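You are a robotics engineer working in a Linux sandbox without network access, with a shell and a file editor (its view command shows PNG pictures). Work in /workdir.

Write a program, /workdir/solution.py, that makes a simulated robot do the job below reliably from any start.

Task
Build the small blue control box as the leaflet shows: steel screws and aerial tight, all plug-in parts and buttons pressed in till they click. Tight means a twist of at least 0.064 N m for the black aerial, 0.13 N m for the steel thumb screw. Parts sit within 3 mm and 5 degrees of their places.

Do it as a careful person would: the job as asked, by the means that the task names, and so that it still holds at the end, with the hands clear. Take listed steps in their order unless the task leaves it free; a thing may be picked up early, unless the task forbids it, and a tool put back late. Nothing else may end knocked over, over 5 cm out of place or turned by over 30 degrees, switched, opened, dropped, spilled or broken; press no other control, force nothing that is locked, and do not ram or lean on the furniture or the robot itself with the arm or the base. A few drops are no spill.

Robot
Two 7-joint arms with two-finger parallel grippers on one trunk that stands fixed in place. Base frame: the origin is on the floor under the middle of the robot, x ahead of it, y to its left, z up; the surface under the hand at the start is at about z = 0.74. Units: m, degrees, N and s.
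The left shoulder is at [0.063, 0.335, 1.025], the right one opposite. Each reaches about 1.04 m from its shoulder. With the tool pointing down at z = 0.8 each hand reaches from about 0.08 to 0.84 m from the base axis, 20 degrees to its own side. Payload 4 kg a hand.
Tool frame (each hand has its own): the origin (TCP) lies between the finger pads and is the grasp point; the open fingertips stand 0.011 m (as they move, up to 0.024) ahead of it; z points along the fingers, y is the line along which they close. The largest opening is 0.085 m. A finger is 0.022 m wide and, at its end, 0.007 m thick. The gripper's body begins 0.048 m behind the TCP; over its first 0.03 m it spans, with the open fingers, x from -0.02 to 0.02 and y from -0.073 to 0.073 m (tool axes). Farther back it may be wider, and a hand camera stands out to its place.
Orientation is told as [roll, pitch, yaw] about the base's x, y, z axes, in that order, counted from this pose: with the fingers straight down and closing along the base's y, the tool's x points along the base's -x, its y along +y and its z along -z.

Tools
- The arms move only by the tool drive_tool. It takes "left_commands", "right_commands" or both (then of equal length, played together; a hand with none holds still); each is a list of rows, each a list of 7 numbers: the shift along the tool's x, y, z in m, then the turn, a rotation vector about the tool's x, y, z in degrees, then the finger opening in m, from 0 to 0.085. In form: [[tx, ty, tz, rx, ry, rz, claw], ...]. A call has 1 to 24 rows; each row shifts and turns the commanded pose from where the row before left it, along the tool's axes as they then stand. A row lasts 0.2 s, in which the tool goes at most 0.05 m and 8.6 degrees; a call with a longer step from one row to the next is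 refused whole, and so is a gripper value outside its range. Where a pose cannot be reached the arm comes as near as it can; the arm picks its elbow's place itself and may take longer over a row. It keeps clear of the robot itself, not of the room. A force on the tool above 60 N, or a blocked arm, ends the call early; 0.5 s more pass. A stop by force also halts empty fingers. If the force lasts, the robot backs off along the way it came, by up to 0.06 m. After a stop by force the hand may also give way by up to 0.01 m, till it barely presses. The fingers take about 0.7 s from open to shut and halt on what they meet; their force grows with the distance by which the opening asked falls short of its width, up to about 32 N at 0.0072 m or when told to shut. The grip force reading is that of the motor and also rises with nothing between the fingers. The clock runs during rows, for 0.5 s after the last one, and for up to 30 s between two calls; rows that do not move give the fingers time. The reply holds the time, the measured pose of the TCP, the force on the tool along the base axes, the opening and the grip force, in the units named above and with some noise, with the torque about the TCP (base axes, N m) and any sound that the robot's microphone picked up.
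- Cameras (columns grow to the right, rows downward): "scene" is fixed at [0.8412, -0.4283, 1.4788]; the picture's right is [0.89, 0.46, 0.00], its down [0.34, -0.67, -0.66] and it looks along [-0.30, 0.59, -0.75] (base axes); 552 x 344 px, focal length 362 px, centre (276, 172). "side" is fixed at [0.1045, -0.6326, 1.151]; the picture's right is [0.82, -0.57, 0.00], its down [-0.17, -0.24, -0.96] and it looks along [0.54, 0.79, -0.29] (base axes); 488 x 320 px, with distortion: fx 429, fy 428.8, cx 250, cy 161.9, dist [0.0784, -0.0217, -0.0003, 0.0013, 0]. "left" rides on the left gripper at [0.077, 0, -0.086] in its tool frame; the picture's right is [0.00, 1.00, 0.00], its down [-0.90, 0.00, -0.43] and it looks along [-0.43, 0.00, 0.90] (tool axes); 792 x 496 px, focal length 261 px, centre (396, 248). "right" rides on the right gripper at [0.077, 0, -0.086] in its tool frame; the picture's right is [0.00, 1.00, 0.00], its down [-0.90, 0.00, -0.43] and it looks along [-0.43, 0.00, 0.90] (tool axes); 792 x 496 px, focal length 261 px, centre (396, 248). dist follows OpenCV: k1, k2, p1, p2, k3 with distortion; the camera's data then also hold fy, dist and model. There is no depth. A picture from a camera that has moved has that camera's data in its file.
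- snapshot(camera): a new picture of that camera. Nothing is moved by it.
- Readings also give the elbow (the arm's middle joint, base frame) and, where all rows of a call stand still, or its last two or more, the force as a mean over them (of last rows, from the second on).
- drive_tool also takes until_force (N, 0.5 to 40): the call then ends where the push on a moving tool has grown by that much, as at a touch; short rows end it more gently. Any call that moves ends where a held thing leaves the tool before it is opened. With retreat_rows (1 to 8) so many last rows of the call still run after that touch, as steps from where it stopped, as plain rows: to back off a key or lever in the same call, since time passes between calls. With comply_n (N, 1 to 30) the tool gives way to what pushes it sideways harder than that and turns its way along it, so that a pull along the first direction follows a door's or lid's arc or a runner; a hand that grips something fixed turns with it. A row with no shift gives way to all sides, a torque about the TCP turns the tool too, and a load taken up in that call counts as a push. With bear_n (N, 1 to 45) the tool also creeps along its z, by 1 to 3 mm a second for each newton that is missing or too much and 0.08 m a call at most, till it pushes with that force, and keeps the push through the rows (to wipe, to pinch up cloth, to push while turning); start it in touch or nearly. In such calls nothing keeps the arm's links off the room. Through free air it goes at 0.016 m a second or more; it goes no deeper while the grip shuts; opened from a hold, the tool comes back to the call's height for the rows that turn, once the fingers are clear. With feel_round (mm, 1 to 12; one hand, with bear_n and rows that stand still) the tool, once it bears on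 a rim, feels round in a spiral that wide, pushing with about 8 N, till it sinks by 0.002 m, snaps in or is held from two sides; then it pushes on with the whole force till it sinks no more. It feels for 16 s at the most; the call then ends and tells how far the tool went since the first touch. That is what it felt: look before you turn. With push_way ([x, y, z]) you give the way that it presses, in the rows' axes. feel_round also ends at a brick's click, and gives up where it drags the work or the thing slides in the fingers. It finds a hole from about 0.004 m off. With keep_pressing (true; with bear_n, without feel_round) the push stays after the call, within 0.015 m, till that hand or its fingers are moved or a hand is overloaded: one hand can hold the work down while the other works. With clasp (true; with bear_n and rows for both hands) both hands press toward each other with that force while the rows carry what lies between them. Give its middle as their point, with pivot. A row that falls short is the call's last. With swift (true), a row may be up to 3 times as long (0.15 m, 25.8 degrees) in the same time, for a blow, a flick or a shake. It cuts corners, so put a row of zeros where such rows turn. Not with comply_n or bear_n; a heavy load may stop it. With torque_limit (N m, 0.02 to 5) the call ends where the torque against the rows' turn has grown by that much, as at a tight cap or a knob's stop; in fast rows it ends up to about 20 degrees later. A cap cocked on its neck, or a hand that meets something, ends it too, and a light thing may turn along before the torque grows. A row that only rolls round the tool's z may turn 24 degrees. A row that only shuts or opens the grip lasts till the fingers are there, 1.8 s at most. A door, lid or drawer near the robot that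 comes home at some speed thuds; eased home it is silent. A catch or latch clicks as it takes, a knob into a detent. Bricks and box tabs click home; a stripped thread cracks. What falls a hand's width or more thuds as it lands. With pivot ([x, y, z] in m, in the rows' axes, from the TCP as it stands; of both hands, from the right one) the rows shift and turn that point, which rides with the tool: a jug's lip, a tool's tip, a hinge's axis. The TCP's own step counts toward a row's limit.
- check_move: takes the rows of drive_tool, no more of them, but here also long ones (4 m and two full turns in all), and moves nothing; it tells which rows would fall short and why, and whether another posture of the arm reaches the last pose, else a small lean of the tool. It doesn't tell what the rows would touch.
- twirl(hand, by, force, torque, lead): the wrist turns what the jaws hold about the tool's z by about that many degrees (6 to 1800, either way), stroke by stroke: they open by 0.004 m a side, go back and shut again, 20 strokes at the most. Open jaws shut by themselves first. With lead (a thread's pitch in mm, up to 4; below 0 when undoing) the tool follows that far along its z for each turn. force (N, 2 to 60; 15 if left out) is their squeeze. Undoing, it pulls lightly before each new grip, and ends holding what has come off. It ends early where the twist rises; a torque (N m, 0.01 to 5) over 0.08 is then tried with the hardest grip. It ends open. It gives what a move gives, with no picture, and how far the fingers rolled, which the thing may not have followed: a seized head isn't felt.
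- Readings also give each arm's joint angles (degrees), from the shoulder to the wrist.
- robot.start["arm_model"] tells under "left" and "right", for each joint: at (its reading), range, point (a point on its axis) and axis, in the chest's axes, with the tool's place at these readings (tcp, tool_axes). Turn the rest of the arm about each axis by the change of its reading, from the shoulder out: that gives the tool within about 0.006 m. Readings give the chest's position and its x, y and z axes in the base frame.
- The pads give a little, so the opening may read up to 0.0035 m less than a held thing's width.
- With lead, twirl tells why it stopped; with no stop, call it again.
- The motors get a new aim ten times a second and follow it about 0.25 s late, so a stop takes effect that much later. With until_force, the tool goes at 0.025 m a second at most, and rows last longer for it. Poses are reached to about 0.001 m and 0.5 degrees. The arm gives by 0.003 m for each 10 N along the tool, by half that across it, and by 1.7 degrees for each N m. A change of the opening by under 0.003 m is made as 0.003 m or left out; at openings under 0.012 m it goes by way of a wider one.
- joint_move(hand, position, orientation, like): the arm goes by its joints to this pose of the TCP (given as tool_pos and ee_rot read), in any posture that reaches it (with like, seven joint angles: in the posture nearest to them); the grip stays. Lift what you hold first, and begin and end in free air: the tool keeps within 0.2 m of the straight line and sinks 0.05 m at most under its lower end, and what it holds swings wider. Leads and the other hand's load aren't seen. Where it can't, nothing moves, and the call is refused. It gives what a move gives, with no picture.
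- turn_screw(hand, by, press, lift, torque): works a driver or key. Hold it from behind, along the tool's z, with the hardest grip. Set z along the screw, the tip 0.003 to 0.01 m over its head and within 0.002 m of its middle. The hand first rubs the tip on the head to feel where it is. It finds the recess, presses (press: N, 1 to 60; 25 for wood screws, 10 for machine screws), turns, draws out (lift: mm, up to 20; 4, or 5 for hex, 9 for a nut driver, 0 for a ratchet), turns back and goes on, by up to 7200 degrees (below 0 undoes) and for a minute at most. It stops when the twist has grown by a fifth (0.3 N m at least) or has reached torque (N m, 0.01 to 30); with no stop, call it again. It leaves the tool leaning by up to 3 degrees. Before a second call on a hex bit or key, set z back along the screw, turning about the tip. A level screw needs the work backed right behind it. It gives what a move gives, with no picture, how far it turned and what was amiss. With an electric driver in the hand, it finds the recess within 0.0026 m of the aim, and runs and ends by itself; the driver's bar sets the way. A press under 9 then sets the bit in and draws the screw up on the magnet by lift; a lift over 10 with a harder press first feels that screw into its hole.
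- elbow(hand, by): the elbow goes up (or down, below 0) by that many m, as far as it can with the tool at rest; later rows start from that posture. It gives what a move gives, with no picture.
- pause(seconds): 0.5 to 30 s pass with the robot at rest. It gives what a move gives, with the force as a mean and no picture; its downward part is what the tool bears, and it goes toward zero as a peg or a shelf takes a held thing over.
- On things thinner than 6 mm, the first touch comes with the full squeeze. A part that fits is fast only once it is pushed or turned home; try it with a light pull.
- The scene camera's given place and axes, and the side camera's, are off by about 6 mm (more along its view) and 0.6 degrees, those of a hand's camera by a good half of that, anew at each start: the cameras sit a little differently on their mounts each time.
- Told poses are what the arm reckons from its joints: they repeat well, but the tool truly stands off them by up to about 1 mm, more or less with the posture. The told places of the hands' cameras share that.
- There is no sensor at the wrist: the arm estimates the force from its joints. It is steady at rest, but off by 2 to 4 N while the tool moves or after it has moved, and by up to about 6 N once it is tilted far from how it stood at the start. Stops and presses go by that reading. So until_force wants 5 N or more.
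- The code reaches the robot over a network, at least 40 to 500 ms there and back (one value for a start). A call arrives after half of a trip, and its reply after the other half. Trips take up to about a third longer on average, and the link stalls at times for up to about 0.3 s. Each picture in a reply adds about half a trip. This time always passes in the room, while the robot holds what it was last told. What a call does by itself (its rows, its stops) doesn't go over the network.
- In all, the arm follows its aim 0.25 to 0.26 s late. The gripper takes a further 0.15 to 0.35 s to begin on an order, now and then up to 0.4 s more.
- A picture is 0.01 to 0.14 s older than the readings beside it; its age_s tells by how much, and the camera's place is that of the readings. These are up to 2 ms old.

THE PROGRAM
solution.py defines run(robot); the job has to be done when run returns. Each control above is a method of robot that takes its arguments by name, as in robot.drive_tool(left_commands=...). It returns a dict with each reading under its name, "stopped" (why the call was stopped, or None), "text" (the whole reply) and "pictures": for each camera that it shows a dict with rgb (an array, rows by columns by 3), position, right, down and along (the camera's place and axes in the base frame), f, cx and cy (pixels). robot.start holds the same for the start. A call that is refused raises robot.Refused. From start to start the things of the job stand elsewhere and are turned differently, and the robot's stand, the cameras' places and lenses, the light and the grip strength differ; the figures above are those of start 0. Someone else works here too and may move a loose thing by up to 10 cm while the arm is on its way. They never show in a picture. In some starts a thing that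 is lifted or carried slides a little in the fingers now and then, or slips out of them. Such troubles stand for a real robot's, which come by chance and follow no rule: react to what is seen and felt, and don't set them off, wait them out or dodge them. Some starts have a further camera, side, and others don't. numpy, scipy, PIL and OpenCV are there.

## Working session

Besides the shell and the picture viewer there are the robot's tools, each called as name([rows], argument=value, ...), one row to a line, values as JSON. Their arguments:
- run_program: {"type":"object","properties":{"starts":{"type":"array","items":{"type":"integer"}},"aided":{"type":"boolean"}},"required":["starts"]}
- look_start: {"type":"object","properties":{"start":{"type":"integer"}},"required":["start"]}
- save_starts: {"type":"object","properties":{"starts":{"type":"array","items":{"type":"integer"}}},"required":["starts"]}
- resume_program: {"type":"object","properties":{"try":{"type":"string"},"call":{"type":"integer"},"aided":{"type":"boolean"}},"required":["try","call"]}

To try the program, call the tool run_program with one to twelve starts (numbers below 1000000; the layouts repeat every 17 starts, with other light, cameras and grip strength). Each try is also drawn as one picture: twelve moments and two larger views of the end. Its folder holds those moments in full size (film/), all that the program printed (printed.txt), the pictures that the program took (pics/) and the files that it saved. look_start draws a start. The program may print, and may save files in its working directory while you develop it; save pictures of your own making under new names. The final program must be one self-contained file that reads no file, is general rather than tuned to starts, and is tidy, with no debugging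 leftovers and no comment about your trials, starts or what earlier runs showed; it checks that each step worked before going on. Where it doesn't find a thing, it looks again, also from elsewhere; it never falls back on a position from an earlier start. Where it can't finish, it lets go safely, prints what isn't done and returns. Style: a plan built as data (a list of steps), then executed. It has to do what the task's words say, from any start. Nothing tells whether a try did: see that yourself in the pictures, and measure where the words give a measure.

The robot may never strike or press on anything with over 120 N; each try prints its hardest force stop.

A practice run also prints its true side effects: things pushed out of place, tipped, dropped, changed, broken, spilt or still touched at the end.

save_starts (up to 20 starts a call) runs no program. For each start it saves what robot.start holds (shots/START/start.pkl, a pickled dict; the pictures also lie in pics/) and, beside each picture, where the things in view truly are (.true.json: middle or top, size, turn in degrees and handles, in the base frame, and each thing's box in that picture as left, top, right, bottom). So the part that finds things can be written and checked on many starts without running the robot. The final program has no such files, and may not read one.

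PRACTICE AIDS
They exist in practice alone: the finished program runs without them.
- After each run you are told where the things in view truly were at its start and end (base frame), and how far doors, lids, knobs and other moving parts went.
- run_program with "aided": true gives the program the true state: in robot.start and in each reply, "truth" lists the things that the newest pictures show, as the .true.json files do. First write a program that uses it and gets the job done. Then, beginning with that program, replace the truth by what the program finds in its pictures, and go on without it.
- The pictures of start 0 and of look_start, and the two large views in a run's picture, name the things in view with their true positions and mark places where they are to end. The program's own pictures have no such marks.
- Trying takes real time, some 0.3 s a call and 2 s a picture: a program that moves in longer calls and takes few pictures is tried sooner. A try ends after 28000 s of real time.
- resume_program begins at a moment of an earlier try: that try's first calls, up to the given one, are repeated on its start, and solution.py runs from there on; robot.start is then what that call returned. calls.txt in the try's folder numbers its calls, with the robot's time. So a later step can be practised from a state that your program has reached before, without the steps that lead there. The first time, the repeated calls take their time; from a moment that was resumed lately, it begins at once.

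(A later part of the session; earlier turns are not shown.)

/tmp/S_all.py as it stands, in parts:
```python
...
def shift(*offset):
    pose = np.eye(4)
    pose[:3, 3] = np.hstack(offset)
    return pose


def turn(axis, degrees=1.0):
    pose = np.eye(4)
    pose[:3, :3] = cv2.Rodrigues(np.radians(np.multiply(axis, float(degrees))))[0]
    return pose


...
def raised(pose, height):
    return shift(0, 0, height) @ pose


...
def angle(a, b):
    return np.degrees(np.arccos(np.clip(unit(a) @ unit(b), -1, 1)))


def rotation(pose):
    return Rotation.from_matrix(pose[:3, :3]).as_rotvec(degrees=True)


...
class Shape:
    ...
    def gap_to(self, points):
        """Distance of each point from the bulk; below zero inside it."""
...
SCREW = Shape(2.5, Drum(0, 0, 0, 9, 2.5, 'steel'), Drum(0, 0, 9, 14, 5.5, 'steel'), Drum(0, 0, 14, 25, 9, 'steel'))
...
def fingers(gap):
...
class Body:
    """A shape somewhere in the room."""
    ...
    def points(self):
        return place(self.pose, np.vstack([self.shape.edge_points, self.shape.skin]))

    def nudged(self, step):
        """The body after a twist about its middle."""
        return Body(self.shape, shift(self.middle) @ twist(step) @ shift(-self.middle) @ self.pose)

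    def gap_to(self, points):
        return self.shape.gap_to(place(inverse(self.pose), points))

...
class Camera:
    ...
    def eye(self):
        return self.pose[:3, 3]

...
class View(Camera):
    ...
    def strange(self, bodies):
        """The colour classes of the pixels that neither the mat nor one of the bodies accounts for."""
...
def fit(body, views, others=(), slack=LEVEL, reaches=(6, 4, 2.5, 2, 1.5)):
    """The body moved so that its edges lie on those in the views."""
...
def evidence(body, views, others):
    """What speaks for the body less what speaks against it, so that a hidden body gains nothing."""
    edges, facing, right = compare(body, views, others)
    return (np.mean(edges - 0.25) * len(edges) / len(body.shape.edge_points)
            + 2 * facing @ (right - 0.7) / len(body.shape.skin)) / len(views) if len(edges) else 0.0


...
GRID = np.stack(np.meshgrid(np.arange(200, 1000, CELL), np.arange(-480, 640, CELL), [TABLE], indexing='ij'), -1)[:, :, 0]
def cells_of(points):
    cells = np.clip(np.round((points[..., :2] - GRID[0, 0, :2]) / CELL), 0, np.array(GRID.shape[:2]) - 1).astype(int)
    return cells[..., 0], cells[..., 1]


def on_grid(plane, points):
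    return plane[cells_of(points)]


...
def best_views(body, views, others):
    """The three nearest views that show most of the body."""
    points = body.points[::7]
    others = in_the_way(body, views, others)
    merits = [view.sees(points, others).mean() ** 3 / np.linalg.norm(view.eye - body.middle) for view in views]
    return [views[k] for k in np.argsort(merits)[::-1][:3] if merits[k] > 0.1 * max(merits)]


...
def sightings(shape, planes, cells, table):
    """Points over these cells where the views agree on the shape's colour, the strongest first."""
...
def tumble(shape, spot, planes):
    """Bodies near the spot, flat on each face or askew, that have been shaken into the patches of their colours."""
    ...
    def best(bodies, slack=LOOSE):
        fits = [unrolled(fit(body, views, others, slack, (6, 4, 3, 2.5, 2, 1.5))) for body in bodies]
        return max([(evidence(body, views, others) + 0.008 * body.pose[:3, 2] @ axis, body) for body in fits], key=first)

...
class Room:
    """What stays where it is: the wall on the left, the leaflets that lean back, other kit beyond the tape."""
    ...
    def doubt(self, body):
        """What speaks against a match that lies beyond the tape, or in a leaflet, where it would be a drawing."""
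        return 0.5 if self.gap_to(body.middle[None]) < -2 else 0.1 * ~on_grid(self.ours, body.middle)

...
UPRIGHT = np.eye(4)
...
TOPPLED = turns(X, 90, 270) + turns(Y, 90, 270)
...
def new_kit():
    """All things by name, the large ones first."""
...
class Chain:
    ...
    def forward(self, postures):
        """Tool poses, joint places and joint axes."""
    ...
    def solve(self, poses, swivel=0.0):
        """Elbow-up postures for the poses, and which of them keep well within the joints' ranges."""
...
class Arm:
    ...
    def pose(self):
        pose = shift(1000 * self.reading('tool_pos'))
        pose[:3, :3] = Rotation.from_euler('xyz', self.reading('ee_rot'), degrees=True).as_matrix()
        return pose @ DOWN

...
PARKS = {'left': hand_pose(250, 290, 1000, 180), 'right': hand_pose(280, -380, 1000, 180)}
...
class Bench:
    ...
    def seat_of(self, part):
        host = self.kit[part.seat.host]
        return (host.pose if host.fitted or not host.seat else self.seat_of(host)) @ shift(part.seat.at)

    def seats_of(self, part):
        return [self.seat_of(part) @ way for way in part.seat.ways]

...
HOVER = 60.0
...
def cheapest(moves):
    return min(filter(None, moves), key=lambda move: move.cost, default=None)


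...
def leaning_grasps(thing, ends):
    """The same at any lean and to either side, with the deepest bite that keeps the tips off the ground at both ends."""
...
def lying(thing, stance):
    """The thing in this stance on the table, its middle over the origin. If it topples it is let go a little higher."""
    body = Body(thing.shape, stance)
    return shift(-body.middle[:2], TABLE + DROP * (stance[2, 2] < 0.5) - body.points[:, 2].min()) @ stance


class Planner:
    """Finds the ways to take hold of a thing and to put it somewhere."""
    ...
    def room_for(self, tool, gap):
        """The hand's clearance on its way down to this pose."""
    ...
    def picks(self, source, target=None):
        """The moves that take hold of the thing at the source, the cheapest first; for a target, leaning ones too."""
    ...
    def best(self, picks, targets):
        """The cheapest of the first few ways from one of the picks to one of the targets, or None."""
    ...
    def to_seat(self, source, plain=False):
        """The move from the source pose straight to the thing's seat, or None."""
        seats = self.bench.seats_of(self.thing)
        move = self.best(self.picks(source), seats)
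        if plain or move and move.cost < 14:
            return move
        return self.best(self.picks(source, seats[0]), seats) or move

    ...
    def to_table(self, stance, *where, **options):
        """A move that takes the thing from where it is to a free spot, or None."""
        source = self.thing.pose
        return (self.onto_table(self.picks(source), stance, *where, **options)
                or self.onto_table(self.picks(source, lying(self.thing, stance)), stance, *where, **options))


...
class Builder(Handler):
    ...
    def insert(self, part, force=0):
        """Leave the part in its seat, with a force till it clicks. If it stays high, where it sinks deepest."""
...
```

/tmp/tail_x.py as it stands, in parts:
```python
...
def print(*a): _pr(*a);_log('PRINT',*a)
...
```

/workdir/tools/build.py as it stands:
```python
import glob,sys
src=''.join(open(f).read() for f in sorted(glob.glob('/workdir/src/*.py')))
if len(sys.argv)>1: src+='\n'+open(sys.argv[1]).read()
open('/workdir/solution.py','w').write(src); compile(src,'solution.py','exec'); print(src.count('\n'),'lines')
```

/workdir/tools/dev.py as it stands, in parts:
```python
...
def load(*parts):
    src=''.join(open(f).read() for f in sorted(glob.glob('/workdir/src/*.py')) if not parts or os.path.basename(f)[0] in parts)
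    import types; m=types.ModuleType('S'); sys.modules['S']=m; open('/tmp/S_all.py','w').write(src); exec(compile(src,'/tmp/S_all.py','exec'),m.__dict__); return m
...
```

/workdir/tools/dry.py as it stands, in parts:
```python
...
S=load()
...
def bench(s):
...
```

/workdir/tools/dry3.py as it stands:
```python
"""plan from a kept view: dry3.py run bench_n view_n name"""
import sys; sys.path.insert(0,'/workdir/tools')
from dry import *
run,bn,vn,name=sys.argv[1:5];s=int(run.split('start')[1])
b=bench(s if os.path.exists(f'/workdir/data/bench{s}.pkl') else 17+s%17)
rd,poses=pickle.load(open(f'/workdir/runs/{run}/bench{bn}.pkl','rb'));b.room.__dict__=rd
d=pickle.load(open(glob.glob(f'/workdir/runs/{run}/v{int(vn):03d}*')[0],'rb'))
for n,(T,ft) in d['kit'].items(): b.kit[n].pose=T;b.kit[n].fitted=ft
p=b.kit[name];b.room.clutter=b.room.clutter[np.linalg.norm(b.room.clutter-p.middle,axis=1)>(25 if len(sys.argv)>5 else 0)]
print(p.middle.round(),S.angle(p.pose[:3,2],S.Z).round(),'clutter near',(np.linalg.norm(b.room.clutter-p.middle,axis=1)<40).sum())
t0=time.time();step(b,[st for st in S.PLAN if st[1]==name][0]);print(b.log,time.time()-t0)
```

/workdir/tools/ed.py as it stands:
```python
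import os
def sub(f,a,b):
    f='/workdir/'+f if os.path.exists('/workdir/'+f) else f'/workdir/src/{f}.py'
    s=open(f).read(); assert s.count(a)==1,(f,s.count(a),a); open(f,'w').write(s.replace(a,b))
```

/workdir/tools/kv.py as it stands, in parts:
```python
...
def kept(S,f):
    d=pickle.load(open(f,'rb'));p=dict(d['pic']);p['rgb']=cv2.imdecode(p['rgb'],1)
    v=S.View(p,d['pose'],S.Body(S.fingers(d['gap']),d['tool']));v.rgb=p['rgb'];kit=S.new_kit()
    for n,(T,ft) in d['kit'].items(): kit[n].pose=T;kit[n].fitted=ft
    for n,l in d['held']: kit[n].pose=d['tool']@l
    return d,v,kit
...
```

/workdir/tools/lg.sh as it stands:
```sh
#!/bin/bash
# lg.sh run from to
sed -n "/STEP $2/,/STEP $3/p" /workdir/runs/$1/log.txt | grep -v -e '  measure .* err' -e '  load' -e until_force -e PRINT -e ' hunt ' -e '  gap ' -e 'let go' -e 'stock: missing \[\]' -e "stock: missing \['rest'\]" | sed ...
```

```bash
cd /workdir && cat > /tmp/d4.py <<'E'
import sys; sys.path.insert(0,'/workdir/tools')
from dry import *
run,bn,vn,name='034_start23',10,1046,'second screw';s=23
b=bench(s)
rd,poses=pickle.load(open(f'/workdir/runs/{run}/bench{bn}.pkl','rb'));b.room.__dict__=rd
d=pickle.load(open(glob.glob(f'/workdir/runs/{run}/v{int(vn):03d}*')[0],'rb'))
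for n,(T,ft) in d['kit'].items(): b.kit[n].pose=T;b.kit[n].fitted=ft
p=b.kit[name];print(p.pose.round(2), b.seat_of(p)[:3,3], len(b.room.clutter))
P=S.Planner(b,p)
seats=b.seats_of(p)
pk=P.picks(p.pose,seats[0]);print(len(pk),[(m.arm.side,round(m.cost,1),S.angle((p.pose@m.grasp)[:3,2],-S.Z).round()) for m in pk[:10]])
print(P.best(pk,seats))
up=S.shift(500,60,S.TABLE)
print(P.to_seat(up,plain=True))
cl=b.room.clutter;print(cl[np.linalg.norm(cl-seats[0][:3,3],axis=1)<70].round()[::5])
print(cl[np.linalg.norm(cl-p.middle,axis=1)<70].round()[::5])
print(b.kit['first screw'].pose[:3,3],b.kit['first screw'].last)
E
python3 /tmp/d4.py
```

```text
[[  0.     0.27  -0.96 536.84]
 [ -0.     0.96   0.27  56.22]
 [  1.     0.     0.   749.  ]
 [  0.     0.     0.     1.  ]] [360.76 125.57 778.  ] 23540
0 []
None
Move(arm=<S.Arm object at 0x7f94464fc440>, thing=Thing(shape=<S.Shape object at 0x7f9446c5a580>, pose=array([[  0.  ,   0.27,  -0.96, 536.84],
       [ -0.  ,   0.96,   0.27,  56.22],
       [  1.  ,   0.  ,   0.  , 749.  ],
       [  0.  ,   0.  ,   0.  ,   1.  ]]), name='second screw', grips=[Grip(centre=(0, 0, 19.5), extent=array([0. , 0. , 5.5]), depth=2.5, width=18, ways=(array([[1., 0., 0., 0.],
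       [0., 1., 0., 0.],
       [0., 0., 1., 0.],
       [0., 0., 0., 1.]]), array([[ 0.97, -0.26,  0.  ,  0.  ],
       [ 0.26,  0.97,  0.  ,  0.  ],
       [ 0.  ,  0.  ,  1.  ,  0.  ],
       [ 0.  ,  0.  ,  0.  ,  1.  ]]), array([[ 0.87, -0.5 ,  0.  ,  0.  ],
       [ 0.5 ,  0.87,  0.  ,  0.  ],
       [ 0.  ,  0.  ,  1.  ,  0.  ],
       [ 0.  ,  0.  ,  0.  ,  1.  ]]), array([[ 0.71, -0.71,  0.  ,  0.  ],
       [ 0.71,  0.71,  0.  ,  0.  ],
       [ 0.  ,  0.  ,  1.  ,  0.  ],
       [ 0.  ,  0.  ,  0.  ,  1.  ]]), array([[ 0.5 , -0.87,  0.  ,  0.  ],
       [ 0.87,  0.5 ,  0.  ,  0.  ],
       [ 0.  ,  0.  ,  1.  ,  0.  ],
       [ 0.  ,  0.  ,  0.  ,  1.  ]]), array([[ 0.26, -0.97,  0.  ,  0.  ],
       [ 0.97,  0.26,  0.  ,  0.  ],
       [ 0.  ,  0.  ,  1.  ,  0.  ],
       [ 0.  ,  0.  ,  0.  ,  1.  ]]), array([[ 0., -1.,  0.,  0.],
       [ 1.,  0.,  0.,  0.],
       [ 0.,  0.,  1.,  0.],
       [ 0.,  0.,  0.,  1.]]), array([[-0.26, -0.97,  0.  ,  0.  ],
       [ 0.97, -0.26,  0.  ,  0.  ],
       [ 0.  ,  0.  ,  1.  ,  0.  ],
       [ 0.  ,  0.  ,  0.  ,  1.  ]]), array([[-0.5 , -0.87,  0.  ,  0.  ],
       [ 0.87, -0.5 ,  0.  ,  0.  ],
       [ 0.  ,  0.  ,  1.  ,  0.  ],
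       [ 0.  ,  0.  ,  0.  ,  1.  ]]), array([[-0.71, -0.71,  0.  ,  0.  ],
       [ 0.71, -0.71,  0.  ,  0.  ],
       [ 0.  ,  0.  ,  1.  ,  0.  ],
       [ 0.  ,  0.  ,  0.  ,  1.  ]]), array([[-0.87, -0.5 ,  0.  ,  0.  ],
       [ 0.5 , -0.87,  0.  ,  0.  ],
       [ 0.  ,  0.  ,  1.  ,  0.  ],
       [ 0.  ,  0.  ,  0.  ,  1.  ]]), array([[-0.97, -0.26,  0.  ,  0.  ],
       [ 0.26, -0.97,  0.  ,  0.  ],
       [ 0.  ,  0.  ,  1.  ,  0.  ],
       [ 0.  ,  0.  ,  0.  ,  1.  ]]), array([[-1., -0.,  0.,  0.],
       [ 0., -1.,  0.,  0.],
       [ 0.,  0.,  1.,  0.],
       [ 0.,  0.,  0.,  1.]]), array([[-0.97,  0.26,  0.  ,  0.  ],
       [-0.26, -0.97,  0.  ,  0.  ],
       [ 0.  ,  0.  ,  1.  ,  0.  ],
       [ 0.  ,  0.  ,  0.  ,  1.  ]]), array([[-0.87,  0.5 ,  0.  ,  0.  ],
       [-0.5 , -0.87,  0.  ,  0.  ],
       [ 0.  ,  0.  ,  1.  ,  0.  ],
       [ 0.  ,  0.  ,  0.  ,  1.  ]]), array([[-0.71,  0.71,  0.  ,  0.  ],
       [-0.71, -0.71,  0.  ,  0.  ],
       [ 0.  ,  0.  ,  1.  ,  0.  ],
       [ 0.  ,  0.  ,  0.  ,  1.  ]]), array([[-0.5 ,  0.87,  0.  ,  0.  ],
       [-0.87, -0.5 ,  0.  ,  0.  ],
       [ 0.  ,  0.  ,  1.  ,  0.  ],
       [ 0.  ,  0.  ,  0.  ,  1.  ]]), array([[-0.26,  0.97,  0.  ,  0.  ],
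       [-0.97, -0.26,  0.  ,  0.  ],
       [ 0.  ,  0.  ,  1.  ,  0.  ],
       [ 0.  ,  0.  ,  0.  ,  1.  ]]), array([[-0.,  1.,  0.,  0.],
       [-1., -0.,  0.,  0.],
       [ 0.,  0.,  1.,  0.],
       [ 0.,  0.,  0.,  1.]]), array([[ 0.26,  0.97,  0.  ,  0.  ],
       [-0.97,  0.26,  0.  ,  0.  ],
       [ 0.  ,  0.  ,  1.  ,  0.  ],
       [ 0.  ,  0.  ,  0.  ,  1.  ]]), array([[ 0.5 ,  0.87,  0.  ,  0.  ],
       [-0.87,  0.5 ,  0.  ,  0.  ],
       [ 0.  ,  0.  ,  1.  ,  0.  ],
       [ 0.  ,  0.  ,  0.  ,  1.  ]]), array([[ 0.71,  0.71,  0.  ,  0.  ],
       [-0.71,  0.71,  0.  ,  0.  ],
       [ 0.  ,  0.  ,  1.  ,  0.  ],
       [ 0.  ,  0.  ,  0.  ,  1.  ]]), array([[ 0.87,  0.5 ,  0.  ,  0.  ],
       [-0.5 ,  0.87,  0.  ,  0.  ],
       [ 0.  ,  0.  ,  1.  ,  0.  ],
       [ 0.  ,  0.  ,  0.  ,  1.  ]]), array([[ 0.97,  0.26,  0.  ,  0.  ],
       [-0.26,  0.97,  0.  ,  0.  ],
       [ 0.  ,  0.  ,  1.  ,  0.  ],
       [ 0.  ,  0.  ,  0.  ,  1.  ]]))), Grip(centre=array([ 0. ,  0. , 12.5]), extent=(1, 1, 0), depth=5, width=np.float64(25.0), ways=(array([[ 1.,  0.,  0.,  0.],
       [ 0.,  0., -1.,  0.],
       [ 0.,  1.,  0.,  0.],
       [ 0.,  0.,  0.,  1.]]), array([[ 1.,  0.,  0.,  0.],
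       [ 0., -0.,  1.,  0.],
       [ 0., -1., -0.,  0.],
       [ 0.,  0.,  0.,  1.]])))], seat=Seat(host='lid', at=(-69, -44, 0), rim=10, meets=4.5, ways=(array([[1., 0., 0., 0.],
       [0., 1., 0., 0.],
       [0., 0., 1., 0.],
       [0., 0., 0., 1.]]), array([[ 0.97, -0.26,  0.  ,  0.  ],
       [ 0.26,  0.97,  0.  ,  0.  ],
       [ 0.  ,  0.  ,  1.  ,  0.  ],
       [ 0.  ,  0.  ,  0.  ,  1.  ]]), array([[ 0.87, -0.5 ,  0.  ,  0.  ],
       [ 0.5 ,  0.87,  0.  ,  0.  ],
       [ 0.  ,  0.  ,  1.  ,  0.  ],
       [ 0.  ,  0.  ,  0.  ,  1.  ]]), array([[ 0.71, -0.71,  0.  ,  0.  ],
       [ 0.71,  0.71,  0.  ,  0.  ],
       [ 0.  ,  0.  ,  1.  ,  0.  ],
       [ 0.  ,  0.  ,  0.  ,  1.  ]]), array([[ 0.5 , -0.87,  0.  ,  0.  ],
       [ 0.87,  0.5 ,  0.  ,  0.  ],
       [ 0.  ,  0.  ,  1.  ,  0.  ],
       [ 0.  ,  0.  ,  0.  ,  1.  ]]), array([[ 0.26, -0.97,  0.  ,  0.  ],
       [ 0.97,  0.26,  0.  ,  0.  ],
       [ 0.  ,  0.  ,  1.  ,  0.  ],
       [ 0.  ,  0.  ,  0.  ,  1.  ]]), array([[ 0., -1.,  0.,  0.],
       [ 1.,  0.,  0.,  0.],
       [ 0.,  0.,  1.,  0.],
       [ 0.,  0.,  0.,  1.]]), array([[-0.26, -0.97,  0.  ,  0.  ],
       [ 0.97, -0.26,  0.  ,  0.  ],
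       [ 0.  ,  0.  ,  1.  ,  0.  ],
       [ 0.  ,  0.  ,  0.  ,  1.  ]]), array([[-0.5 , -0.87,  0.  ,  0.  ],
       [ 0.87, -0.5 ,  0.  ,  0.  ],
       [ 0.  ,  0.  ,  1.  ,  0.  ],
       [ 0.  ,  0.  ,  0.  ,  1.  ]]), array([[-0.71, -0.71,  0.  ,  0.  ],
       [ 0.71, -0.71,  0.  ,  0.  ],
       [ 0.  ,  0.  ,  1.  ,  0.  ],
       [ 0.  ,  0.  ,  0.  ,  1.  ]]), array([[-0.87, -0.5 ,  0.  ,  0.  ],
       [ 0.5 , -0.87,  0.  ,  0.  ],
       [ 0.  ,  0.  ,  1.  ,  0.  ],
       [ 0.  ,  0.  ,  0.  ,  1.  ]]), array([[-0.97, -0.26,  0.  ,  0.  ],
       [ 0.26, -0.97,  0.  ,  0.  ],
       [ 0.  ,  0.  ,  1.  ,  0.  ],
       [ 0.  ,  0.  ,  0.  ,  1.  ]]), array([[-1., -0.,  0.,  0.],
       [ 0., -1.,  0.,  0.],
       [ 0.,  0.,  1.,  0.],
       [ 0.,  0.,  0.,  1.]]), array([[-0.97,  0.26,  0.  ,  0.  ],
       [-0.26, -0.97,  0.  ,  0.  ],
       [ 0.  ,  0.  ,  1.  ,  0.  ],
       [ 0.  ,  0.  ,  0.  ,  1.  ]]), array([[-0.87,  0.5 ,  0.  ,  0.  ],
       [-0.5 , -0.87,  0.  ,  0.  ],
       [ 0.  ,  0.  ,  1.  ,  0.  ],
       [ 0.  ,  0.  ,  0.  ,  1.  ]]), array([[-0.71,  0.71,  0.  ,  0.  ],
       [-0.71, -0.71,  0.  ,  0.  ],
       [ 0.  ,  0.  ,  1.  ,  0.  ],
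       [ 0.  ,  0.  ,  0.  ,  1.  ]]), array([[-0.5 ,  0.87,  0.  ,  0.  ],
       [-0.87, -0.5 ,  0.  ,  0.  ],
       [ 0.  ,  0.  ,  1.  ,  0.  ],
       [ 0.  ,  0.  ,  0.  ,  1.  ]]), array([[-0.26,  0.97,  0.  ,  0.  ],
       [-0.97, -0.26,  0.  ,  0.  ],
       [ 0.  ,  0.  ,  1.  ,  0.  ],
       [ 0.  ,  0.  ,  0.  ,  1.  ]]), array([[-0.,  1.,  0.,  0.],
       [-1., -0.,  0.,  0.],
       [ 0.,  0.,  1.,  0.],
       [ 0.,  0.,  0.,  1.]]), array([[ 0.26,  0.97,  0.  ,  0.  ],
       [-0.97,  0.26,  0.  ,  0.  ],
       [ 0.  ,  0.  ,  1.  ,  0.  ],
       [ 0.  ,  0.  ,  0.  ,  1.  ]]), array([[ 0.5 ,  0.87,  0.  ,  0.  ],
       [-0.87,  0.5 ,  0.  ,  0.  ],
       [ 0.  ,  0.  ,  1.  ,  0.  ],
       [ 0.  ,  0.  ,  0.  ,  1.  ]]), array([[ 0.71,  0.71,  0.  ,  0.  ],
       [-0.71,  0.71,  0.  ,  0.  ],
       [ 0.  ,  0.  ,  1.  ,  0.  ],
       [ 0.  ,  0.  ,  0.  ,  1.  ]]), array([[ 0.87,  0.5 ,  0.  ,  0.  ],
       [-0.5 ,  0.87,  0.  ,  0.  ],
       [ 0.  ,  0.  ,  1.  ,  0.  ],
       [ 0.  ,  0.  ,  0.  ,  1.  ]]), array([[ 0.97,  0.26,  0.  ,  0.  ],
       [-0.26,  0.97,  0.  ,  0.  ],
       [ 0.  ,  0.  ,  1.  ,  0.  ],
       [ 0.  ,  0.  ,  0.  ,  1.  ]]))), perch=(), last=None, fallen=False, clicked=False, fitted=False), grip=Grip(centre=(0, 0, 19.5), extent=array([0. , 0. , 5.5]), depth=2.5, width=18, ways=(array([[1., 0., 0., 0.],
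       [0., 1., 0., 0.],
       [0., 0., 1., 0.],
       [0., 0., 0., 1.]]), array([[ 0.97, -0.26,  0.  ,  0.  ],
       [ 0.26,  0.97,  0.  ,  0.  ],
       [ 0.  ,  0.  ,  1.  ,  0.  ],
       [ 0.  ,  0.  ,  0.  ,  1.  ]]), array([[ 0.87, -0.5 ,  0.  ,  0.  ],
       [ 0.5 ,  0.87,  0.  ,  0.  ],
       [ 0.  ,  0.  ,  1.  ,  0.  ],
       [ 0.  ,  0.  ,  0.  ,  1.  ]]), array([[ 0.71, -0.71,  0.  ,  0.  ],
       [ 0.71,  0.71,  0.  ,  0.  ],
       [ 0.  ,  0.  ,  1.  ,  0.  ],
       [ 0.  ,  0.  ,  0.  ,  1.  ]]), array([[ 0.5 , -0.87,  0.  ,  0.  ],
       [ 0.87,  0.5 ,  0.  ,  0.  ],
       [ 0.  ,  0.  ,  1.  ,  0.  ],
       [ 0.  ,  0.  ,  0.  ,  1.  ]]), array([[ 0.26, -0.97,  0.  ,  0.  ],
       [ 0.97,  0.26,  0.  ,  0.  ],
       [ 0.  ,  0.  ,  1.  ,  0.  ],
       [ 0.  ,  0.  ,  0.  ,  1.  ]]), array([[ 0., -1.,  0.,  0.],
       [ 1.,  0.,  0.,  0.],
       [ 0.,  0.,  1.,  0.],
       [ 0.,  0.,  0.,  1.]]), array([[-0.26, -0.97,  0.  ,  0.  ],
       [ 0.97, -0.26,  0.  ,  0.  ],
       [ 0.  ,  0.  ,  1.  ,  0.  ],
       [ 0.  ,  0.  ,  0.  ,  1.  ]]), array([[-0.5 , -0.87,  0.  ,  0.  ],
       [ 0.87, -0.5 ,  0.  ,  0.  ],
       [ 0.  ,  0.  ,  1.  ,  0.  ],
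       [ 0.  ,  0.  ,  0.  ,  1.  ]]), array([[-0.71, -0.71,  0.  ,  0.  ],
       [ 0.71, -0.71,  0.  ,  0.  ],
       [ 0.  ,  0.  ,  1.  ,  0.  ],
       [ 0.  ,  0.  ,  0.  ,  1.  ]]), array([[-0.87, -0.5 ,  0.  ,  0.  ],
       [ 0.5 , -0.87,  0.  ,  0.  ],
       [ 0.  ,  0.  ,  1.  ,  0.  ],
       [ 0.  ,  0.  ,  0.  ,  1.  ]]), array([[-0.97, -0.26,  0.  ,  0.  ],
       [ 0.26, -0.97,  0.  ,  0.  ],
       [ 0.  ,  0.  ,  1.  ,  0.  ],
       [ 0.  ,  0.  ,  0.  ,  1.  ]]), array([[-1., -0.,  0.,  0.],
       [ 0., -1.,  0.,  0.],
       [ 0.,  0.,  1.,  0.],
       [ 0.,  0.,  0.,  1.]]), array([[-0.97,  0.26,  0.  ,  0.  ],
       [-0.26, -0.97,  0.  ,  0.  ],
       [ 0.  ,  0.  ,  1.  ,  0.  ],
       [ 0.  ,  0.  ,  0.  ,  1.  ]]), array([[-0.87,  0.5 ,  0.  ,  0.  ],
       [-0.5 , -0.87,  0.  ,  0.  ],
       [ 0.  ,  0.  ,  1.  ,  0.  ],
       [ 0.  ,  0.  ,  0.  ,  1.  ]]), array([[-0.71,  0.71,  0.  ,  0.  ],
       [-0.71, -0.71,  0.  ,  0.  ],
       [ 0.  ,  0.  ,  1.  ,  0.  ],
       [ 0.  ,  0.  ,  0.  ,  1.  ]]), array([[-0.5 ,  0.87,  0.  ,  0.  ],
       [-0.87, -0.5 ,  0.  ,  0.  ],
       [ 0.  ,  0.  ,  1.  ,  0.  ],
       [ 0.  ,  0.  ,  0.  ,  1.  ]]), array([[-0.26,  0.97,  0.  ,  0.  ],
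       [-0.97, -0.26,  0.  ,  0.  ],
       [ 0.  ,  0.  ,  1.  ,  0.  ],
       [ 0.  ,  0.  ,  0.  ,  1.  ]]), array([[-0.,  1.,  0.,  0.],
       [-1., -0.,  0.,  0.],
       [ 0.,  0.,  1.,  0.],
       [ 0.,  0.,  0.,  1.]]), array([[ 0.26,  0.97,  0.  ,  0.  ],
       [-0.97,  0.26,  0.  ,  0.  ],
       [ 0.  ,  0.  ,  1.  ,  0.  ],
       [ 0.  ,  0.  ,  0.  ,  1.  ]]), array([[ 0.5 ,  0.87,  0.  ,  0.  ],
       [-0.87,  0.5 ,  0.  ,  0.  ],
       [ 0.  ,  0.  ,  1.  ,  0.  ],
       [ 0.  ,  0.  ,  0.  ,  1.  ]]), array([[ 0.71,  0.71,  0.  ,  0.  ],
       [-0.71,  0.71,  0.  ,  0.  ],
       [ 0.  ,  0.  ,  1.  ,  0.  ],
       [ 0.  ,  0.  ,  0.  ,  1.  ]]), array([[ 0.87,  0.5 ,  0.  ,  0.  ],
       [-0.5 ,  0.87,  0.  ,  0.  ],
       [ 0.  ,  0.  ,  1.  ,  0.  ],
       [ 0.  ,  0.  ,  0.  ,  1.  ]]), array([[ 0.97,  0.26,  0.  ,  0.  ],
       [-0.26,  0.97,  0.  ,  0.  ],
       [ 0.  ,  0.  ,  1.  ,  0.  ],
       [ 0.  ,  0.  ,  0.  ,  1.  ]]))), grasp=array([[ 0.97, -0.26,  0.  ,  0.  ],
       [-0.26, -0.97,  0.  ,  0.  ],
       [ 0.  ,  0.  , -1.  , 41.  ],
       [ 0.  ,  0.  ,  0.  ,  1.  ]]), wrist=np.float64(-16.378523992237604), cost=np.float64(3.9721109126466794), target=array([[  0.96,   0.29,   0.  , 360.76],
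       [ -0.29,   0.96,   0.  , 125.57],
       [  0.  ,   0.  ,   1.  , 778.  ],
       [  0.  ,   0.  ,   0.  ,   1.  ]]))
[]
[[516.  60. 752.]]
[444.76 -14.9  782.5 ] None
```

```bash
cd /workdir && head -8 /tmp/d4.py > /tmp/d5.py && cat >> /tmp/d5.py <<'E'
P=S.Planner(b,p)
seats=b.seats_of(p)
print(S.SCREW.low,S.SCREW.high,S.SCREW.middle)
for tilt in (0,-5,5):
  src=p.nudged(np.r_[0,0,0,tilt*p.pose[:3,1]]);src=S.raised(src.pose,S.TABLE-src.points[:,2].min())
  G=list(S.leaning_grasps(p,np.array([src,seats[0]])));print(tilt,len(G))
  own=S.Body(p.shape,np.eye(4)).points
  for grip,g,c in G[:8]:
    T=src@g;print('  ',grip.width,S.angle(T[:3,2],-S.Z).round(),round(c,1),S.Body(S.fingers(round(grip.width+10)),g).gap_to(own).min().round(1),round(P.room_for(T,grip.width+10),1),[a.chain.solve([T,S.raised(T,80)])[1] for a in b.arms.values()])
E
python3 /tmp/d5.py 2>&1 | tail -32 | cut -c1-170
```

```text
[[  0.     0.27  -0.96 536.84]
 [ -0.     0.96   0.27  56.22]
 [  1.     0.     0.   749.  ]
 [  0.     0.     0.     1.  ]] [360.76 125.57 778.  ] 23540
[-9. -9.  0.] [ 9.  9. 25.] [ 0.   0.  12.5]
0 92
   18 48.0 4.8 5.0 -1.0 [array([ True,  True]), array([ True,  True])]
   18 48.0 0.5 5.0 -1.0 [array([ True,  True]), array([ True,  True])]
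   18 48.0 2.7 5.0 -1.0 [array([ True,  True]), array([ True,  True])]
   18 48.0 1.8 5.0 -1.0 [array([ True,  True]), array([ True,  True])]
   18 48.0 1.0 5.0 -1.0 [array([ True,  True]), array([ True,  True])]
   18 42.0 4.8 5.0 -1.0 [array([ True,  True]), array([ True,  True])]
   18 42.0 0.5 5.0 -1.0 [array([ True,  True]), array([ True,  True])]
   18 42.0 2.7 5.0 -1.0 [array([ True,  True]), array([ True,  True])]
-5 72
   18 53.0 4.8 5.0 -1.0 [array([ True,  True]), array([ True,  True])]
   18 53.0 0.5 5.0 -1.0 [array([ True,  True]), array([ True,  True])]
   18 53.0 2.7 5.0 -1.0 [array([ True,  True]), array([ True,  True])]
   18 53.0 1.7 5.0 -1.0 [array([ True,  True]), array([ True,  True])]
   18 53.0 1.3 5.0 -1.0 [array([ True,  True]), array([ True,  True])]
   18 53.0 1.5 5.0 -1.0 [array([ True,  True]), array([ True,  True])]
   18 47.0 0.5 5.0 -1.0 [array([ True,  True]), array([False,  True])]
   18 47.0 2.7 5.0 -1.0 [array([ True,  True]), array([False,  True])]
5 126
   18 44.0 0.9 5.0 -1.0 [array([ True,  True]), array([ True,  True])]
   18 44.0 2.9 5.0 -1.0 [array([ True,  True]), array([ True,  True])]
   18 44.0 0.5 5.0 -1.0 [array([ True,  True]), array([ True,  True])]
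   18 44.0 2.7 5.0 -1.0 [array([ True,  True]), array([ True, False])]
   18 44.0 1.8 5.0 -1.0 [array([ True,  True]), array([ True, False])]
   18 44.0 0.8 5.0 -1.0 [array([ True,  True]), array([ True,  True])]
   18 38.0 2.9 5.0 -1.0 [array([ True,  True]), array([ True,  True])]
   18 38.0 0.5 5.0 -1.0 [array([ True,  True]), array([ True,  True])]
```

```bash
cd /workdir && head -8 /tmp/d4.py > /tmp/d5.py && cat >> /tmp/d5.py <<'E'
P=S.Planner(b,p)
seats=b.seats_of(p)
src=p.pose
G=list(S.leaning_grasps(p,np.array([src,seats[0]])))
from collections import Counter
C=Counter()
for grip,g,c in G:
    T=src@g;C[(grip.width,int(S.angle(T[:3,2],-S.Z).round()),int(np.sign(T[2,0])),P.room_for(T,grip.width+10)>.6,tuple(bool(a.chain.solve([T,S.raised(T,80)])[1].all()) for a in b.arms.values()),tuple(int(a.chain.solve([T])[0][0,6]) for a in b.arms.values()))]+=1
for k,v in C.items(): print(k,v)
print(b.arms['left'].chain.limits)
E
python3 /tmp/d5.py 2>&1 | tail -42 | cut -c1-170
```

```text
(18, 56, 1, False, (True, True), (-142, 151)) 2
(18, 52, 1, False, (True, False), (-164, -175)) 2
(18, 52, 1, False, (True, False), (-163, -174)) 2
(18, 52, 1, False, (True, False), (-163, -175)) 1
(18, 50, 1, False, (False, True), (175, -143)) 2
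(18, 50, 1, np.False_, (False, True), (176, -143)) 1
(18, 52, 1, False, (False, True), (-20, -119)) 1
(18, 52, 1, False, (False, True), (-20, -118)) 4
(18, 56, 1, False, (False, True), (148, -99)) 2
(18, 56, 1, False, (False, True), (148, -98)) 1
(18, 56, 1, False, (False, True), (149, -99)) 1
(18, 50, -1, False, (False, True), (-4, 36)) 2
(18, 50, -1, False, (False, True), (-3, 36)) 1
(18, 52, -1, False, (False, True), (159, 61)) 4
(18, 52, -1, False, (False, True), (159, 60)) 1
(18, 56, -1, False, (False, True), (-31, 80)) 2
(18, 56, -1, False, (False, True), (-31, 81)) 1
(18, 56, -1, False, (False, True), (-30, 80)) 1
(18, 56, -1, False, (True, True), (36, -28)) 2
(18, 56, -1, False, (True, True), (37, -28)) 2
(18, 52, -1, False, (True, True), (15, 4)) 2
(18, 52, -1, False, (True, True), (16, 4)) 1
(18, 52, -1, False, (True, True), (16, 5)) 2
(18, 40, -1, False, (True, True), (2, 50)) 1
(18, 40, -1, np.False_, (True, True), (4, 51)) 2
(18, 40, -1, np.False_, (True, True), (3, 50)) 2
(18, 42, -1, False, (False, True), (157, 73)) 3
(18, 42, -1, False, (False, True), (157, 74)) 2
(18, 48, -1, False, (False, True), (-38, 90)) 3
(18, 48, -1, False, (False, True), (-39, 91)) 2
(18, 48, -1, False, (True, True), (56, -31)) 2
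(18, 48, -1, False, (True, True), (57, -31)) 1
(18, 48, -1, False, (True, True), (58, -30)) 2
(18, 42, -1, False, (True, True), (33, 12)) 3
(18, 42, -1, False, (True, True), (35, 13)) 2
[[-175.  175.]
 [-126.  126.]
 [-175.  175.]
 [   2.  145.]
 [-175.  175.]
 [-117.  117.]
 [-175.  175.]]
```

```bash
cd /workdir && cat > /tmp/e1.py <<'E'
import sys; sys.path.insert(0,'tools')
from ed import sub
sub('k_kin','''    def solve(self, poses, swivel=0.0):''','''    def skeleton(self, postures):
        """Points along the arm, from the shoulder to the tool."""
        tools, joints, _ = self.forward(postures)
        knots = np.hstack([joints[:, [1, 3, 5]], tools[:, None, :3, 3]])
        return np.hstack(np.linspace(knots[:, :-1], knots[:, 1:], 10))

    def solve(self, poses):''')
sub('k_kin','[0.0, 45.0, swivel, 70.0','[0.0, 45.0, 0.0, 70.0')
sub('m_bench','''ROOMY = 18.0
''','''ROOMY = 18.0
ARMS_APART = 150.0
''')
sub('m_bench','''        self.kit = new_kit()
''','''        self.parked = {arm: arm.chain.skeleton(arm.chain.solve([PARKS[side]])[0])[0] for side, arm in self.arms.items()}
        self.kit = new_kit()
''')
sub('m_bench','''    def path_is_clear(self''','''    def postures(self, arm, tools):
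        """The arm's postures for the tool poses, and which of them it can take while the other arm is parked."""
        postures, reached = arm.chain.solve(tools)
        parked, = [points for other, points in self.parked.items() if other is not arm]
        gaps = np.linalg.norm(arm.chain.skeleton(postures)[:, :, None] - parked, axis=-1)
        return postures, reached & (gaps.min((1, 2)) > ARMS_APART)

    def path_is_clear(self''')
sub('m_bench','postures, reached = arm.chain.solve(poses)','postures, reached = self.postures(arm, poses)')
sub('m_bench','and arm.chain.solve([station])[1][0]:','and self.postures(arm, [station])[1][0]:')
sub('n_plan','arm.chain.solve(np.vstack([tools[chosen], raised(tools[chosen], HOVER + 20)]))','self.bench.postures(arm, np.vstack([tools[chosen], raised(tools[chosen], HOVER + 20)]))')
sub('p_job','arm.chain.solve(tools)[1].all()','self.postures(arm, tools)[1].all()')
sub('n_plan','''    def free_poses(self''','''    def can_right(self, pose):
        """Whether a hand could take the thing from this pose so as to stand it up."""
        return bool(self.picks(pose, lying(self.thing, UPRIGHT)))

    def free_poses(self''')
sub('p_job','''                    or cheapest(planner.to_table(stance, 45) for stance in TOPPLED))''','''                    or cheapest(planner.to_table(stance, 45, suits=planner.can_right) for stance in TOPPLED)
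                    or planner.to_table(turn(rotation(part.pose)), 45))''')
sub('p_job','range(8):','range(12):')
E
grep -n swivel src/*.py tools/*.py | head; python3 /tmp/e1.py && python3 tools/build.py tools/tail_log.py && sed -n 1,20p tools/dev.py && time python3 tools/dry3.py 034_start23 10 1046 'second screw'
```

```text
src/k_kin.py:37:    def solve(self, poses, swivel=0.0):
src/k_kin.py:41:        q = np.tile([0.0, 45.0, swivel, 70.0, 0.0, 65.0, 0.0], (len(poses), 1))
1917 lines
import sys,pickle,glob,os,time,json
def load(*parts):
    src=''.join(open(f).read() for f in sorted(glob.glob('/workdir/src/*.py')) if not parts or os.path.basename(f)[0] in parts)
    import types; m=types.ModuleType('S'); sys.modules['S']=m; open('/tmp/S_all.py','w').write(src); exec(compile(src,'/tmp/S_all.py','exec'),m.__dict__); return m
import numpy as np
np.set_printoptions(suppress=True,precision=2,linewidth=200)
NAMES={'blue control box':'box','circuit board':'board','blue box lid':'lid','orange relay':'relay','radio card':'card','battery pack':'battery','steel thumb screw':'screw','marker tile':'tile','green run button':'green','white home button':'white','black grip button':'black','red stop mushroom':'mushroom','black aerial':'aerial','board rest':'rest','small parts holder':'holder'}
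def true_pose(S,x):
    n=NAMES[x['name']];c=np.array(x['centre'])*1e3;T=S.shift(c[0],c[1],x['foot_top_z'][0]*1e3)@S.turn(S.Z,x['yaw'])
    if n=='holder': T[2,3]=740
    return n,T
[525.  60. 749.] 90.0 clutter near 4
['seco:l0/10>10c9', 'put[509.  12.]t90', 'seco:r0/40>50c25', 'turn-l'] 10.196568727493286
real	0m11.371s
user	0m11.297s
sys	0m0.320s
```

```bash
cd /workdir && cat tools/kv.py; grep -n "STEP\|GAVE\|INJECT" runs/034_start17/log.txt | cut -c1-90 | tr '\n' ';'; echo; tools/lg.sh 034_start17 second tile 120 | head -24
```

```text
"""kept views: python3 tools/kv.py out zoom size file:thing ..."""
import sys; sys.path.insert(0,'/workdir/tools')
from dv import *
def kept(S,f):
    d=pickle.load(open(f,'rb'));p=dict(d['pic']);p['rgb']=cv2.imdecode(p['rgb'],1)
    v=S.View(p,d['pose'],S.Body(S.fingers(d['gap']),d['tool']));v.rgb=p['rgb'];kit=S.new_kit()
    for n,(T,ft) in d['kit'].items(): kit[n].pose=T;kit[n].fitted=ft
    for n,l in d['held']: kit[n].pose=d['tool']@l
    return d,v,kit
if __name__=='__main__':
    S=load();ims=[]
    for a in sys.argv[4:]:
        f,n=a.split(':');d,v,kit=kept(S,glob.glob(f'/workdir/runs/{f}*.pkl')[0]);t=[x for k,x in kit.items() if k.startswith(n)][0]
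        oth=[x for x in kit.values() if x is not t and x.pose is not None];b=S.fit(t,[v],oth,S.LEVEL,(9,6,4,2.5,2,1.5))
        e=v.edges(b,oth,2);c=v.colours(b,oth)
        print(a,'%.2f edges %.2f colours %.2f'%(S.likeness(b,[v],oth),(e[3]*np.exp(-(e[2]/1.1)**2)).mean(),c[0]@c[1]/c[0].sum()),b.middle-t.middle)
        ims.append(draw(S,v,b,oth,zoom=float(sys.argv[2]),size=int(sys.argv[3])))
    k=max(1,1500//int(sys.argv[3]));ims+=[ims[0]*0]*(-len(ims)%k if len(ims)>k else 0)
    cv2.imwrite(f'/workdir/view/{sys.argv[1]}.png',np.vstack([np.hstack(ims[i:i+k]) for i in range(0,len(ims),k)]))
1:[0 0] STEP box;3:[40 58] STEP board;15:[65 113] STEP relay;23:[120 197] INJECT relay u 0.65 at (522 1 830);59:[298 571] STEP card;72:[324 613] STEP battery;85:[348 651] STEP lid;96:[374 692] STEP first screw;100:[387 715] INJECT first screw u 0.65 at (596 126 851);162:[1037 2691] PRINT GAVE UP first screw;163:[1039 2701] STEP second screw;167:[1051 2718] INJECT second screw u 0.72 at (582 214 851);246:[1301 3207] STEP tile;250:[1313 3227] INJECT tile u 0.82 at (654 41 856);471:[2002 4578] PRINT GAVE UP tile;472:[2004 4579] STEP green button;483:[2027 4615] STEP white button;487:[2039 4631] INJECT white button u 0.47 at (654 0 860);503:[2119 4776] STEP black button;507:[2131 4794] INJECT black button u 0.76 at (532 62 859);564:[2322 5164] STEP mushroom;575:[2345 5198] STEP aerial;579:[2357 5216] INJECT aerial u 0.25 at (721 192 889);
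1039 STEP second screw
1039 take second screw left w 18 lean 0 at (633 369 752) cost 5.2
1051 INJECT second screw u 0.72 at (582 214 851)
1052 drive_tool {} z 878.8 gap 22.7 F (2.1 1.1 -1.2) | heard: thud
1055 !insert the second screw slipped out of the fingers score 0.73
1096 stock: missing [second screw, first screw]
1109 near (576 197 753) 0.39 ((599 175 753), tilt 180, err(-0.6 0.9 0.0 0.0) tilt 180)
1109 !insert no hand can bring the second screw to its seat score 0.37
1149 stock: missing [second screw, first screw]
1162 near (599 175 753) 0.43 ((599 175 753), tilt 180, err(-0.6 1.0 0.0 0.0) tilt 180)
1162 take second screw left w 18 lean 140 at (599 175 753) cost 26.1
1170 !take the fingers did not close on the second screw score 0.42
1211 stock: missing [second screw, first screw]
1224 near (598 176 753) 0.39 ((533 171 748), tilt 62, err(-1.2 0.5 9.0 0.0) tilt 63)
1224 take second screw left w 18 lean 50 at (533 171 748) cost 25.8
1234 REFUSED joint_move it found no way there; nothing moved
1257 !travel the left arm has no clear way score 0.49
1267 tried (0.0 0.0) height 12.1 clicked False
1273 tried (0.0 0.0) height 12.3 clicked False
1279 tried (1.3 0.0) height 12.4 clicked False
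1285 tried (-1.3 0.0) height 7.4 clicked False
1291 tried (0.7 1.1) height 8.0 clicked False
1296 tried (-0.7 -1.1) height -0.9 clicked False
1301 thread left at err(2.4 0.1 -0.5 0.0) tilt 0
```

```bash
cd /workdir && cat > /tmp/d6.py <<'E'
import sys; sys.path.insert(0,'/workdir/tools')
from kv import *
S=load()
run=sys.argv[1]
for bn in map(int,sys.argv[2].split(',')):
    rd,poses=pickle.load(open(f'/workdir/runs/{run}/bench{bn}.pkl','rb'));room=S.Room.__new__(S.Room);room.__dict__=rd
    cl=room.clutter;cl=cl[S.on_grid(room.ours,cl)]
    H=np.zeros(S.GRID.shape[:2]);np.add.at(H,S.cells_of(cl),1)
    lab,n=S.ndimage.label(H>0)
    print(bn,[n for n,p in poses.items() if p is None],[(tuple(S.GRID[lab==k].mean(0)[:2].round().astype(int).tolist()),int(H[lab==k].sum())) for k in range(1,n+1)][:14])
E
python3 /tmp/d6.py 034_start17 1,2,3,4,5,6,7,8,9
```

```text
1 [] [((234, 38), 17618), ((923, -183), 37), ((948, -207), 137), ((974, -233), 182)]
2 [] [((232, 26), 16785), ((890, 279), 392)]
3 [] [((235, 31), 16788), ((969, -234), 1825), ((973, 320), 1075)]
4 ['relay'] [((234, 38), 17471), ((525, 24), 12), ((924, -185), 28), ((952, -211), 76), ((977, -251), 56)]
5 ['first screw'] [((232, 24), 16627), ((889, 279), 390), ((903, -190), 56), ((931, -225), 70)]
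6 [] [((235, 31), 16753), ((970, -233), 1687), ((974, 320), 1051)]
7 ['first screw'] [((234, 38), 17551), ((954, -228), 26)]
8 ['first screw'] [((232, 25), 16720), ((889, 279), 396), ((898, -196), 6), ((926, -230), 12)]
9 ['first screw'] [((235, 29), 16799), ((973, 320), 1126), ((970, -234), 1722)]
```

```bash
cd /workdir && cat > /tmp/d7.py <<'E'
import sys; sys.path.insert(0,'/workdir/tools')
from kv import *
S=load()
run=sys.argv[1];name=sys.argv[3];true=np.array(eval(sys.argv[4]))
for bn in map(int,sys.argv[2].split(',')):
    rd,poses=pickle.load(open(f'/workdir/runs/{run}/bench{bn}.pkl','rb'));room=S.Room.__new__(S.Room);room.__dict__=rd
    K=[kept(S,f) for f in sorted(glob.glob(f'/workdir/runs/{run}/v*_survey{bn}.pkl'))];V=[k[1] for k in K];kit=K[0][2]
    for n,p in poses.items(): kit[n].pose=p
    th=kit[name];others=[t for t in kit.values() if t is not th and t.pose is not None]
    planes={v:v.strange(others) for v in V}
    sp=S.sightings(th.shape,planes,room.ours,~room.beyond)
    d=np.linalg.norm(sp-true,axis=1);print(bn,len(sp),'rank',np.flatnonzero(d<20),sp[:6].astype(int).tolist())
    out=[]
    for spot in sp[:12]:
        views=S.best_views(S.Body(th.shape,S.shift(spot-th.shape.middle)),V,others)
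        if views:
            bodies=[S.fit(b,views,others,S.LOOSE) for b in S.tumble(th.shape,spot,{v:planes[v] for v in views})]
            sc,m=max([(S.evidence(b,views,others)-room.doubt(b),b.middle) for b in bodies],key=S.first);out.append((round(sc,2),m.astype(int).tolist()))
    print('   ',sorted(out,reverse=True)[:5])
E
time python3 /tmp/d7.py 034_start17 5,7,8 'first screw' 533,171,748 | sed 's/np.float64//g'; grep -n -A12 "STEP first" runs/034_start17/log.txt | grep -v measure | cut -c1-130 | tail -5;  tools/lg.sh 034_start17 first second 120 | grep near | head -12
```

```text
5 54 rank [24] [[920, 280, 742], [880, 280, 742], [844, 276, 742], [780, 240, 782], [792, 80, 742], [800, -96, 742]]
    [((0.15), [797, -82, 790]), ((0.14), [800, -114, 762]), ((0.14), [782, 234, 779]), ((0.12), [799, -124, 762]), ((0.11), [797, -90, 754])]
7 64 rank [26] [[784, 256, 754], [792, 76, 742], [796, -20, 742], [796, -96, 814], [800, -96, 746], [784, 44, 802]]
    [((0.17), [801, -111, 752]), ((0.16), [796, -11, 765]), ((0.14), [784, 208, 790]), ((0.12), [793, 59, 754]), ((0.1), [789, 36, 805])]
8 56 rank [24] [[920, 280, 742], [880, 280, 742], [844, 276, 742], [780, 240, 782], [800, -100, 742], [796, -20, 742]]
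    [((0.21), [797, -17, 755]), ((0.15), [799, -114, 764]), ((0.14), [801, -131, 760]), ((0.14), [792, 89, 752]), ((0.13), [801, -114, 755])]
104-[432 769]  hunt first screw
105-[445 820]   near (608 93 753) 0.12 ('(575 92 796)', 'tilt 47', 'err(41.3 -79.1 54.6 0.0) tilt 63')
106-[458 896]   near (494 -478 747) 0.13 ('(496 -485 755)', 'tilt 137', 'err(-37.5 -656.1 9.0 0.0) tilt 63')
107-[470 941]   near (684 -346 745) 0.16 ('(683 -375 754)', 'tilt 124', 'err(149.2 -545.7 9.0 0.0) tilt 63')
108-[482 988]   near (610 -342 746) 0.17 ('(611 -338 755)', 'tilt 130', 'err(76.5 -509.5 9.0 0.0) tilt 63')
445 near (608 93 753) 0.12 ((575 92 796), tilt 47, err(41.3 -79.1 54.6 0.0) tilt 63)
458 near (494 -478 747) 0.13 ((496 -485 755), tilt 137, err(-37.5 -656.1 9.0 0.0) tilt 63)
470 near (684 -346 745) 0.16 ((683 -375 754), tilt 124, err(149.2 -545.7 9.0 0.0) tilt 63)
482 near (610 -342 746) 0.17 ((611 -338 755), tilt 130, err(76.5 -509.5 9.0 0.0) tilt 63)
535 near (608 93 753) 0.12 ((576 92 796), tilt 47, err(41.6 -79.0 54.9 0.0) tilt 63)
548 near (526 -424 773) 0.09 ((520 -415 764), tilt 137, err(-13.8 -586.4 17.5 0.0) tilt 63)
564 near (996 -198 747) 0.07 ((1000 -251 748), tilt 77, err(465.9 -422.2 9.0 0.0) tilt 63)
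576 near (610 -341 748) 0.11 ((612 -355 755), tilt 142, err(78.1 -526.3 9.0 0.0) tilt 63)
629 near (608 93 753) 0.13 ((568 94 793), tilt 48, err(33.8 -76.8 51.5 0.0) tilt 63)
642 near (610 -353 741) 0.14 ((679 -367 755), tilt 132, err(145.4 -537.5 9.0 0.0) tilt 63)
654 near (497 -481 764) 0.15 ((494 -485 760), tilt 38, err(-40.2 -655.9 17.8 0.0) tilt 63)
666 near (682 -361 745) 0.16 ((684 -368 755), tilt 134, err(149.9 -538.5 9.0 0.0) tilt 63)
real	0m33.156s
user	0m32.868s
sys	0m0.492s
```

```bash
cd /workdir && sed -i 's/sp=S.sightings(th.shape,planes,room.ours,~room.beyond)/inner=S.ndimage.binary_erosion(room.ours,iterations=8);sp=S.sightings(th.shape,planes,inner,~room.beyond)/' /tmp/d7.py && time python3 /tmp/d7.py 034_start17 5,7,8,9,10 'first screw' 533,171,748 | sed 's/np.float64//g'
```

```text
5 56 rank [2] [[936, -248, 742], [908, -212, 778], [532, 168, 758], [884, 324, 742], [844, 316, 742], [616, 368, 798]]
    [((0.34), [533, 171, 747]), ((0.15), [854, 311, 767]), ((0.1), [922, -225, 752]), ((0.09), [555, 93, 784]), ((0.03), [621, 382, 783])]
7 37 rank [0] [[532, 168, 754], [952, -220, 770], [864, -200, 742], [916, 352, 770], [868, 320, 758], [912, -228, 778]]
    [((0.31), [534, 170, 748]), ((0.21), [570, 0, 799]), ((0.16), [894, -220, 756]), ((0.16), [893, -223, 749]), ((0.12), [568, 4, 793])]
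8 62 rank [1] [[924, -236, 758], [532, 168, 758], [884, 324, 742], [844, 316, 742], [620, 368, 798], [888, -208, 742]]
    [((0.33), [533, 172, 748]), ((0.1), [850, 315, 763]), ((0.1), [570, 50, 799]), ((0.09), [552, 85, 788]), ((0.06), [548, 59, 758])]
9 22 rank [4] [[952, -220, 814], [952, 356, 814], [908, -224, 742], [884, -204, 742], [532, 168, 754], [856, 312, 742]]
    [((0.35), [533, 171, 748]), ((0.16), [564, 0, 789]), ((0.1), [946, 385, 808]), ((0.09), [887, -198, 755]), ((0.08), [569, 90, 791])]
10 37 rank [2] [[864, -200, 742], [936, -212, 790], [532, 168, 754], [552, 0, 790], [916, 352, 770], [576, 92, 798]]
    [((0.31), [533, 170, 747]), ((0.18), [553, 88, 788]), ((0.12), [894, -229, 750]), ((0.12), [574, 1, 798]), ((0.11), [574, 89, 792])]
real	0m51.285s
user	0m51.042s
sys	0m0.473s
```

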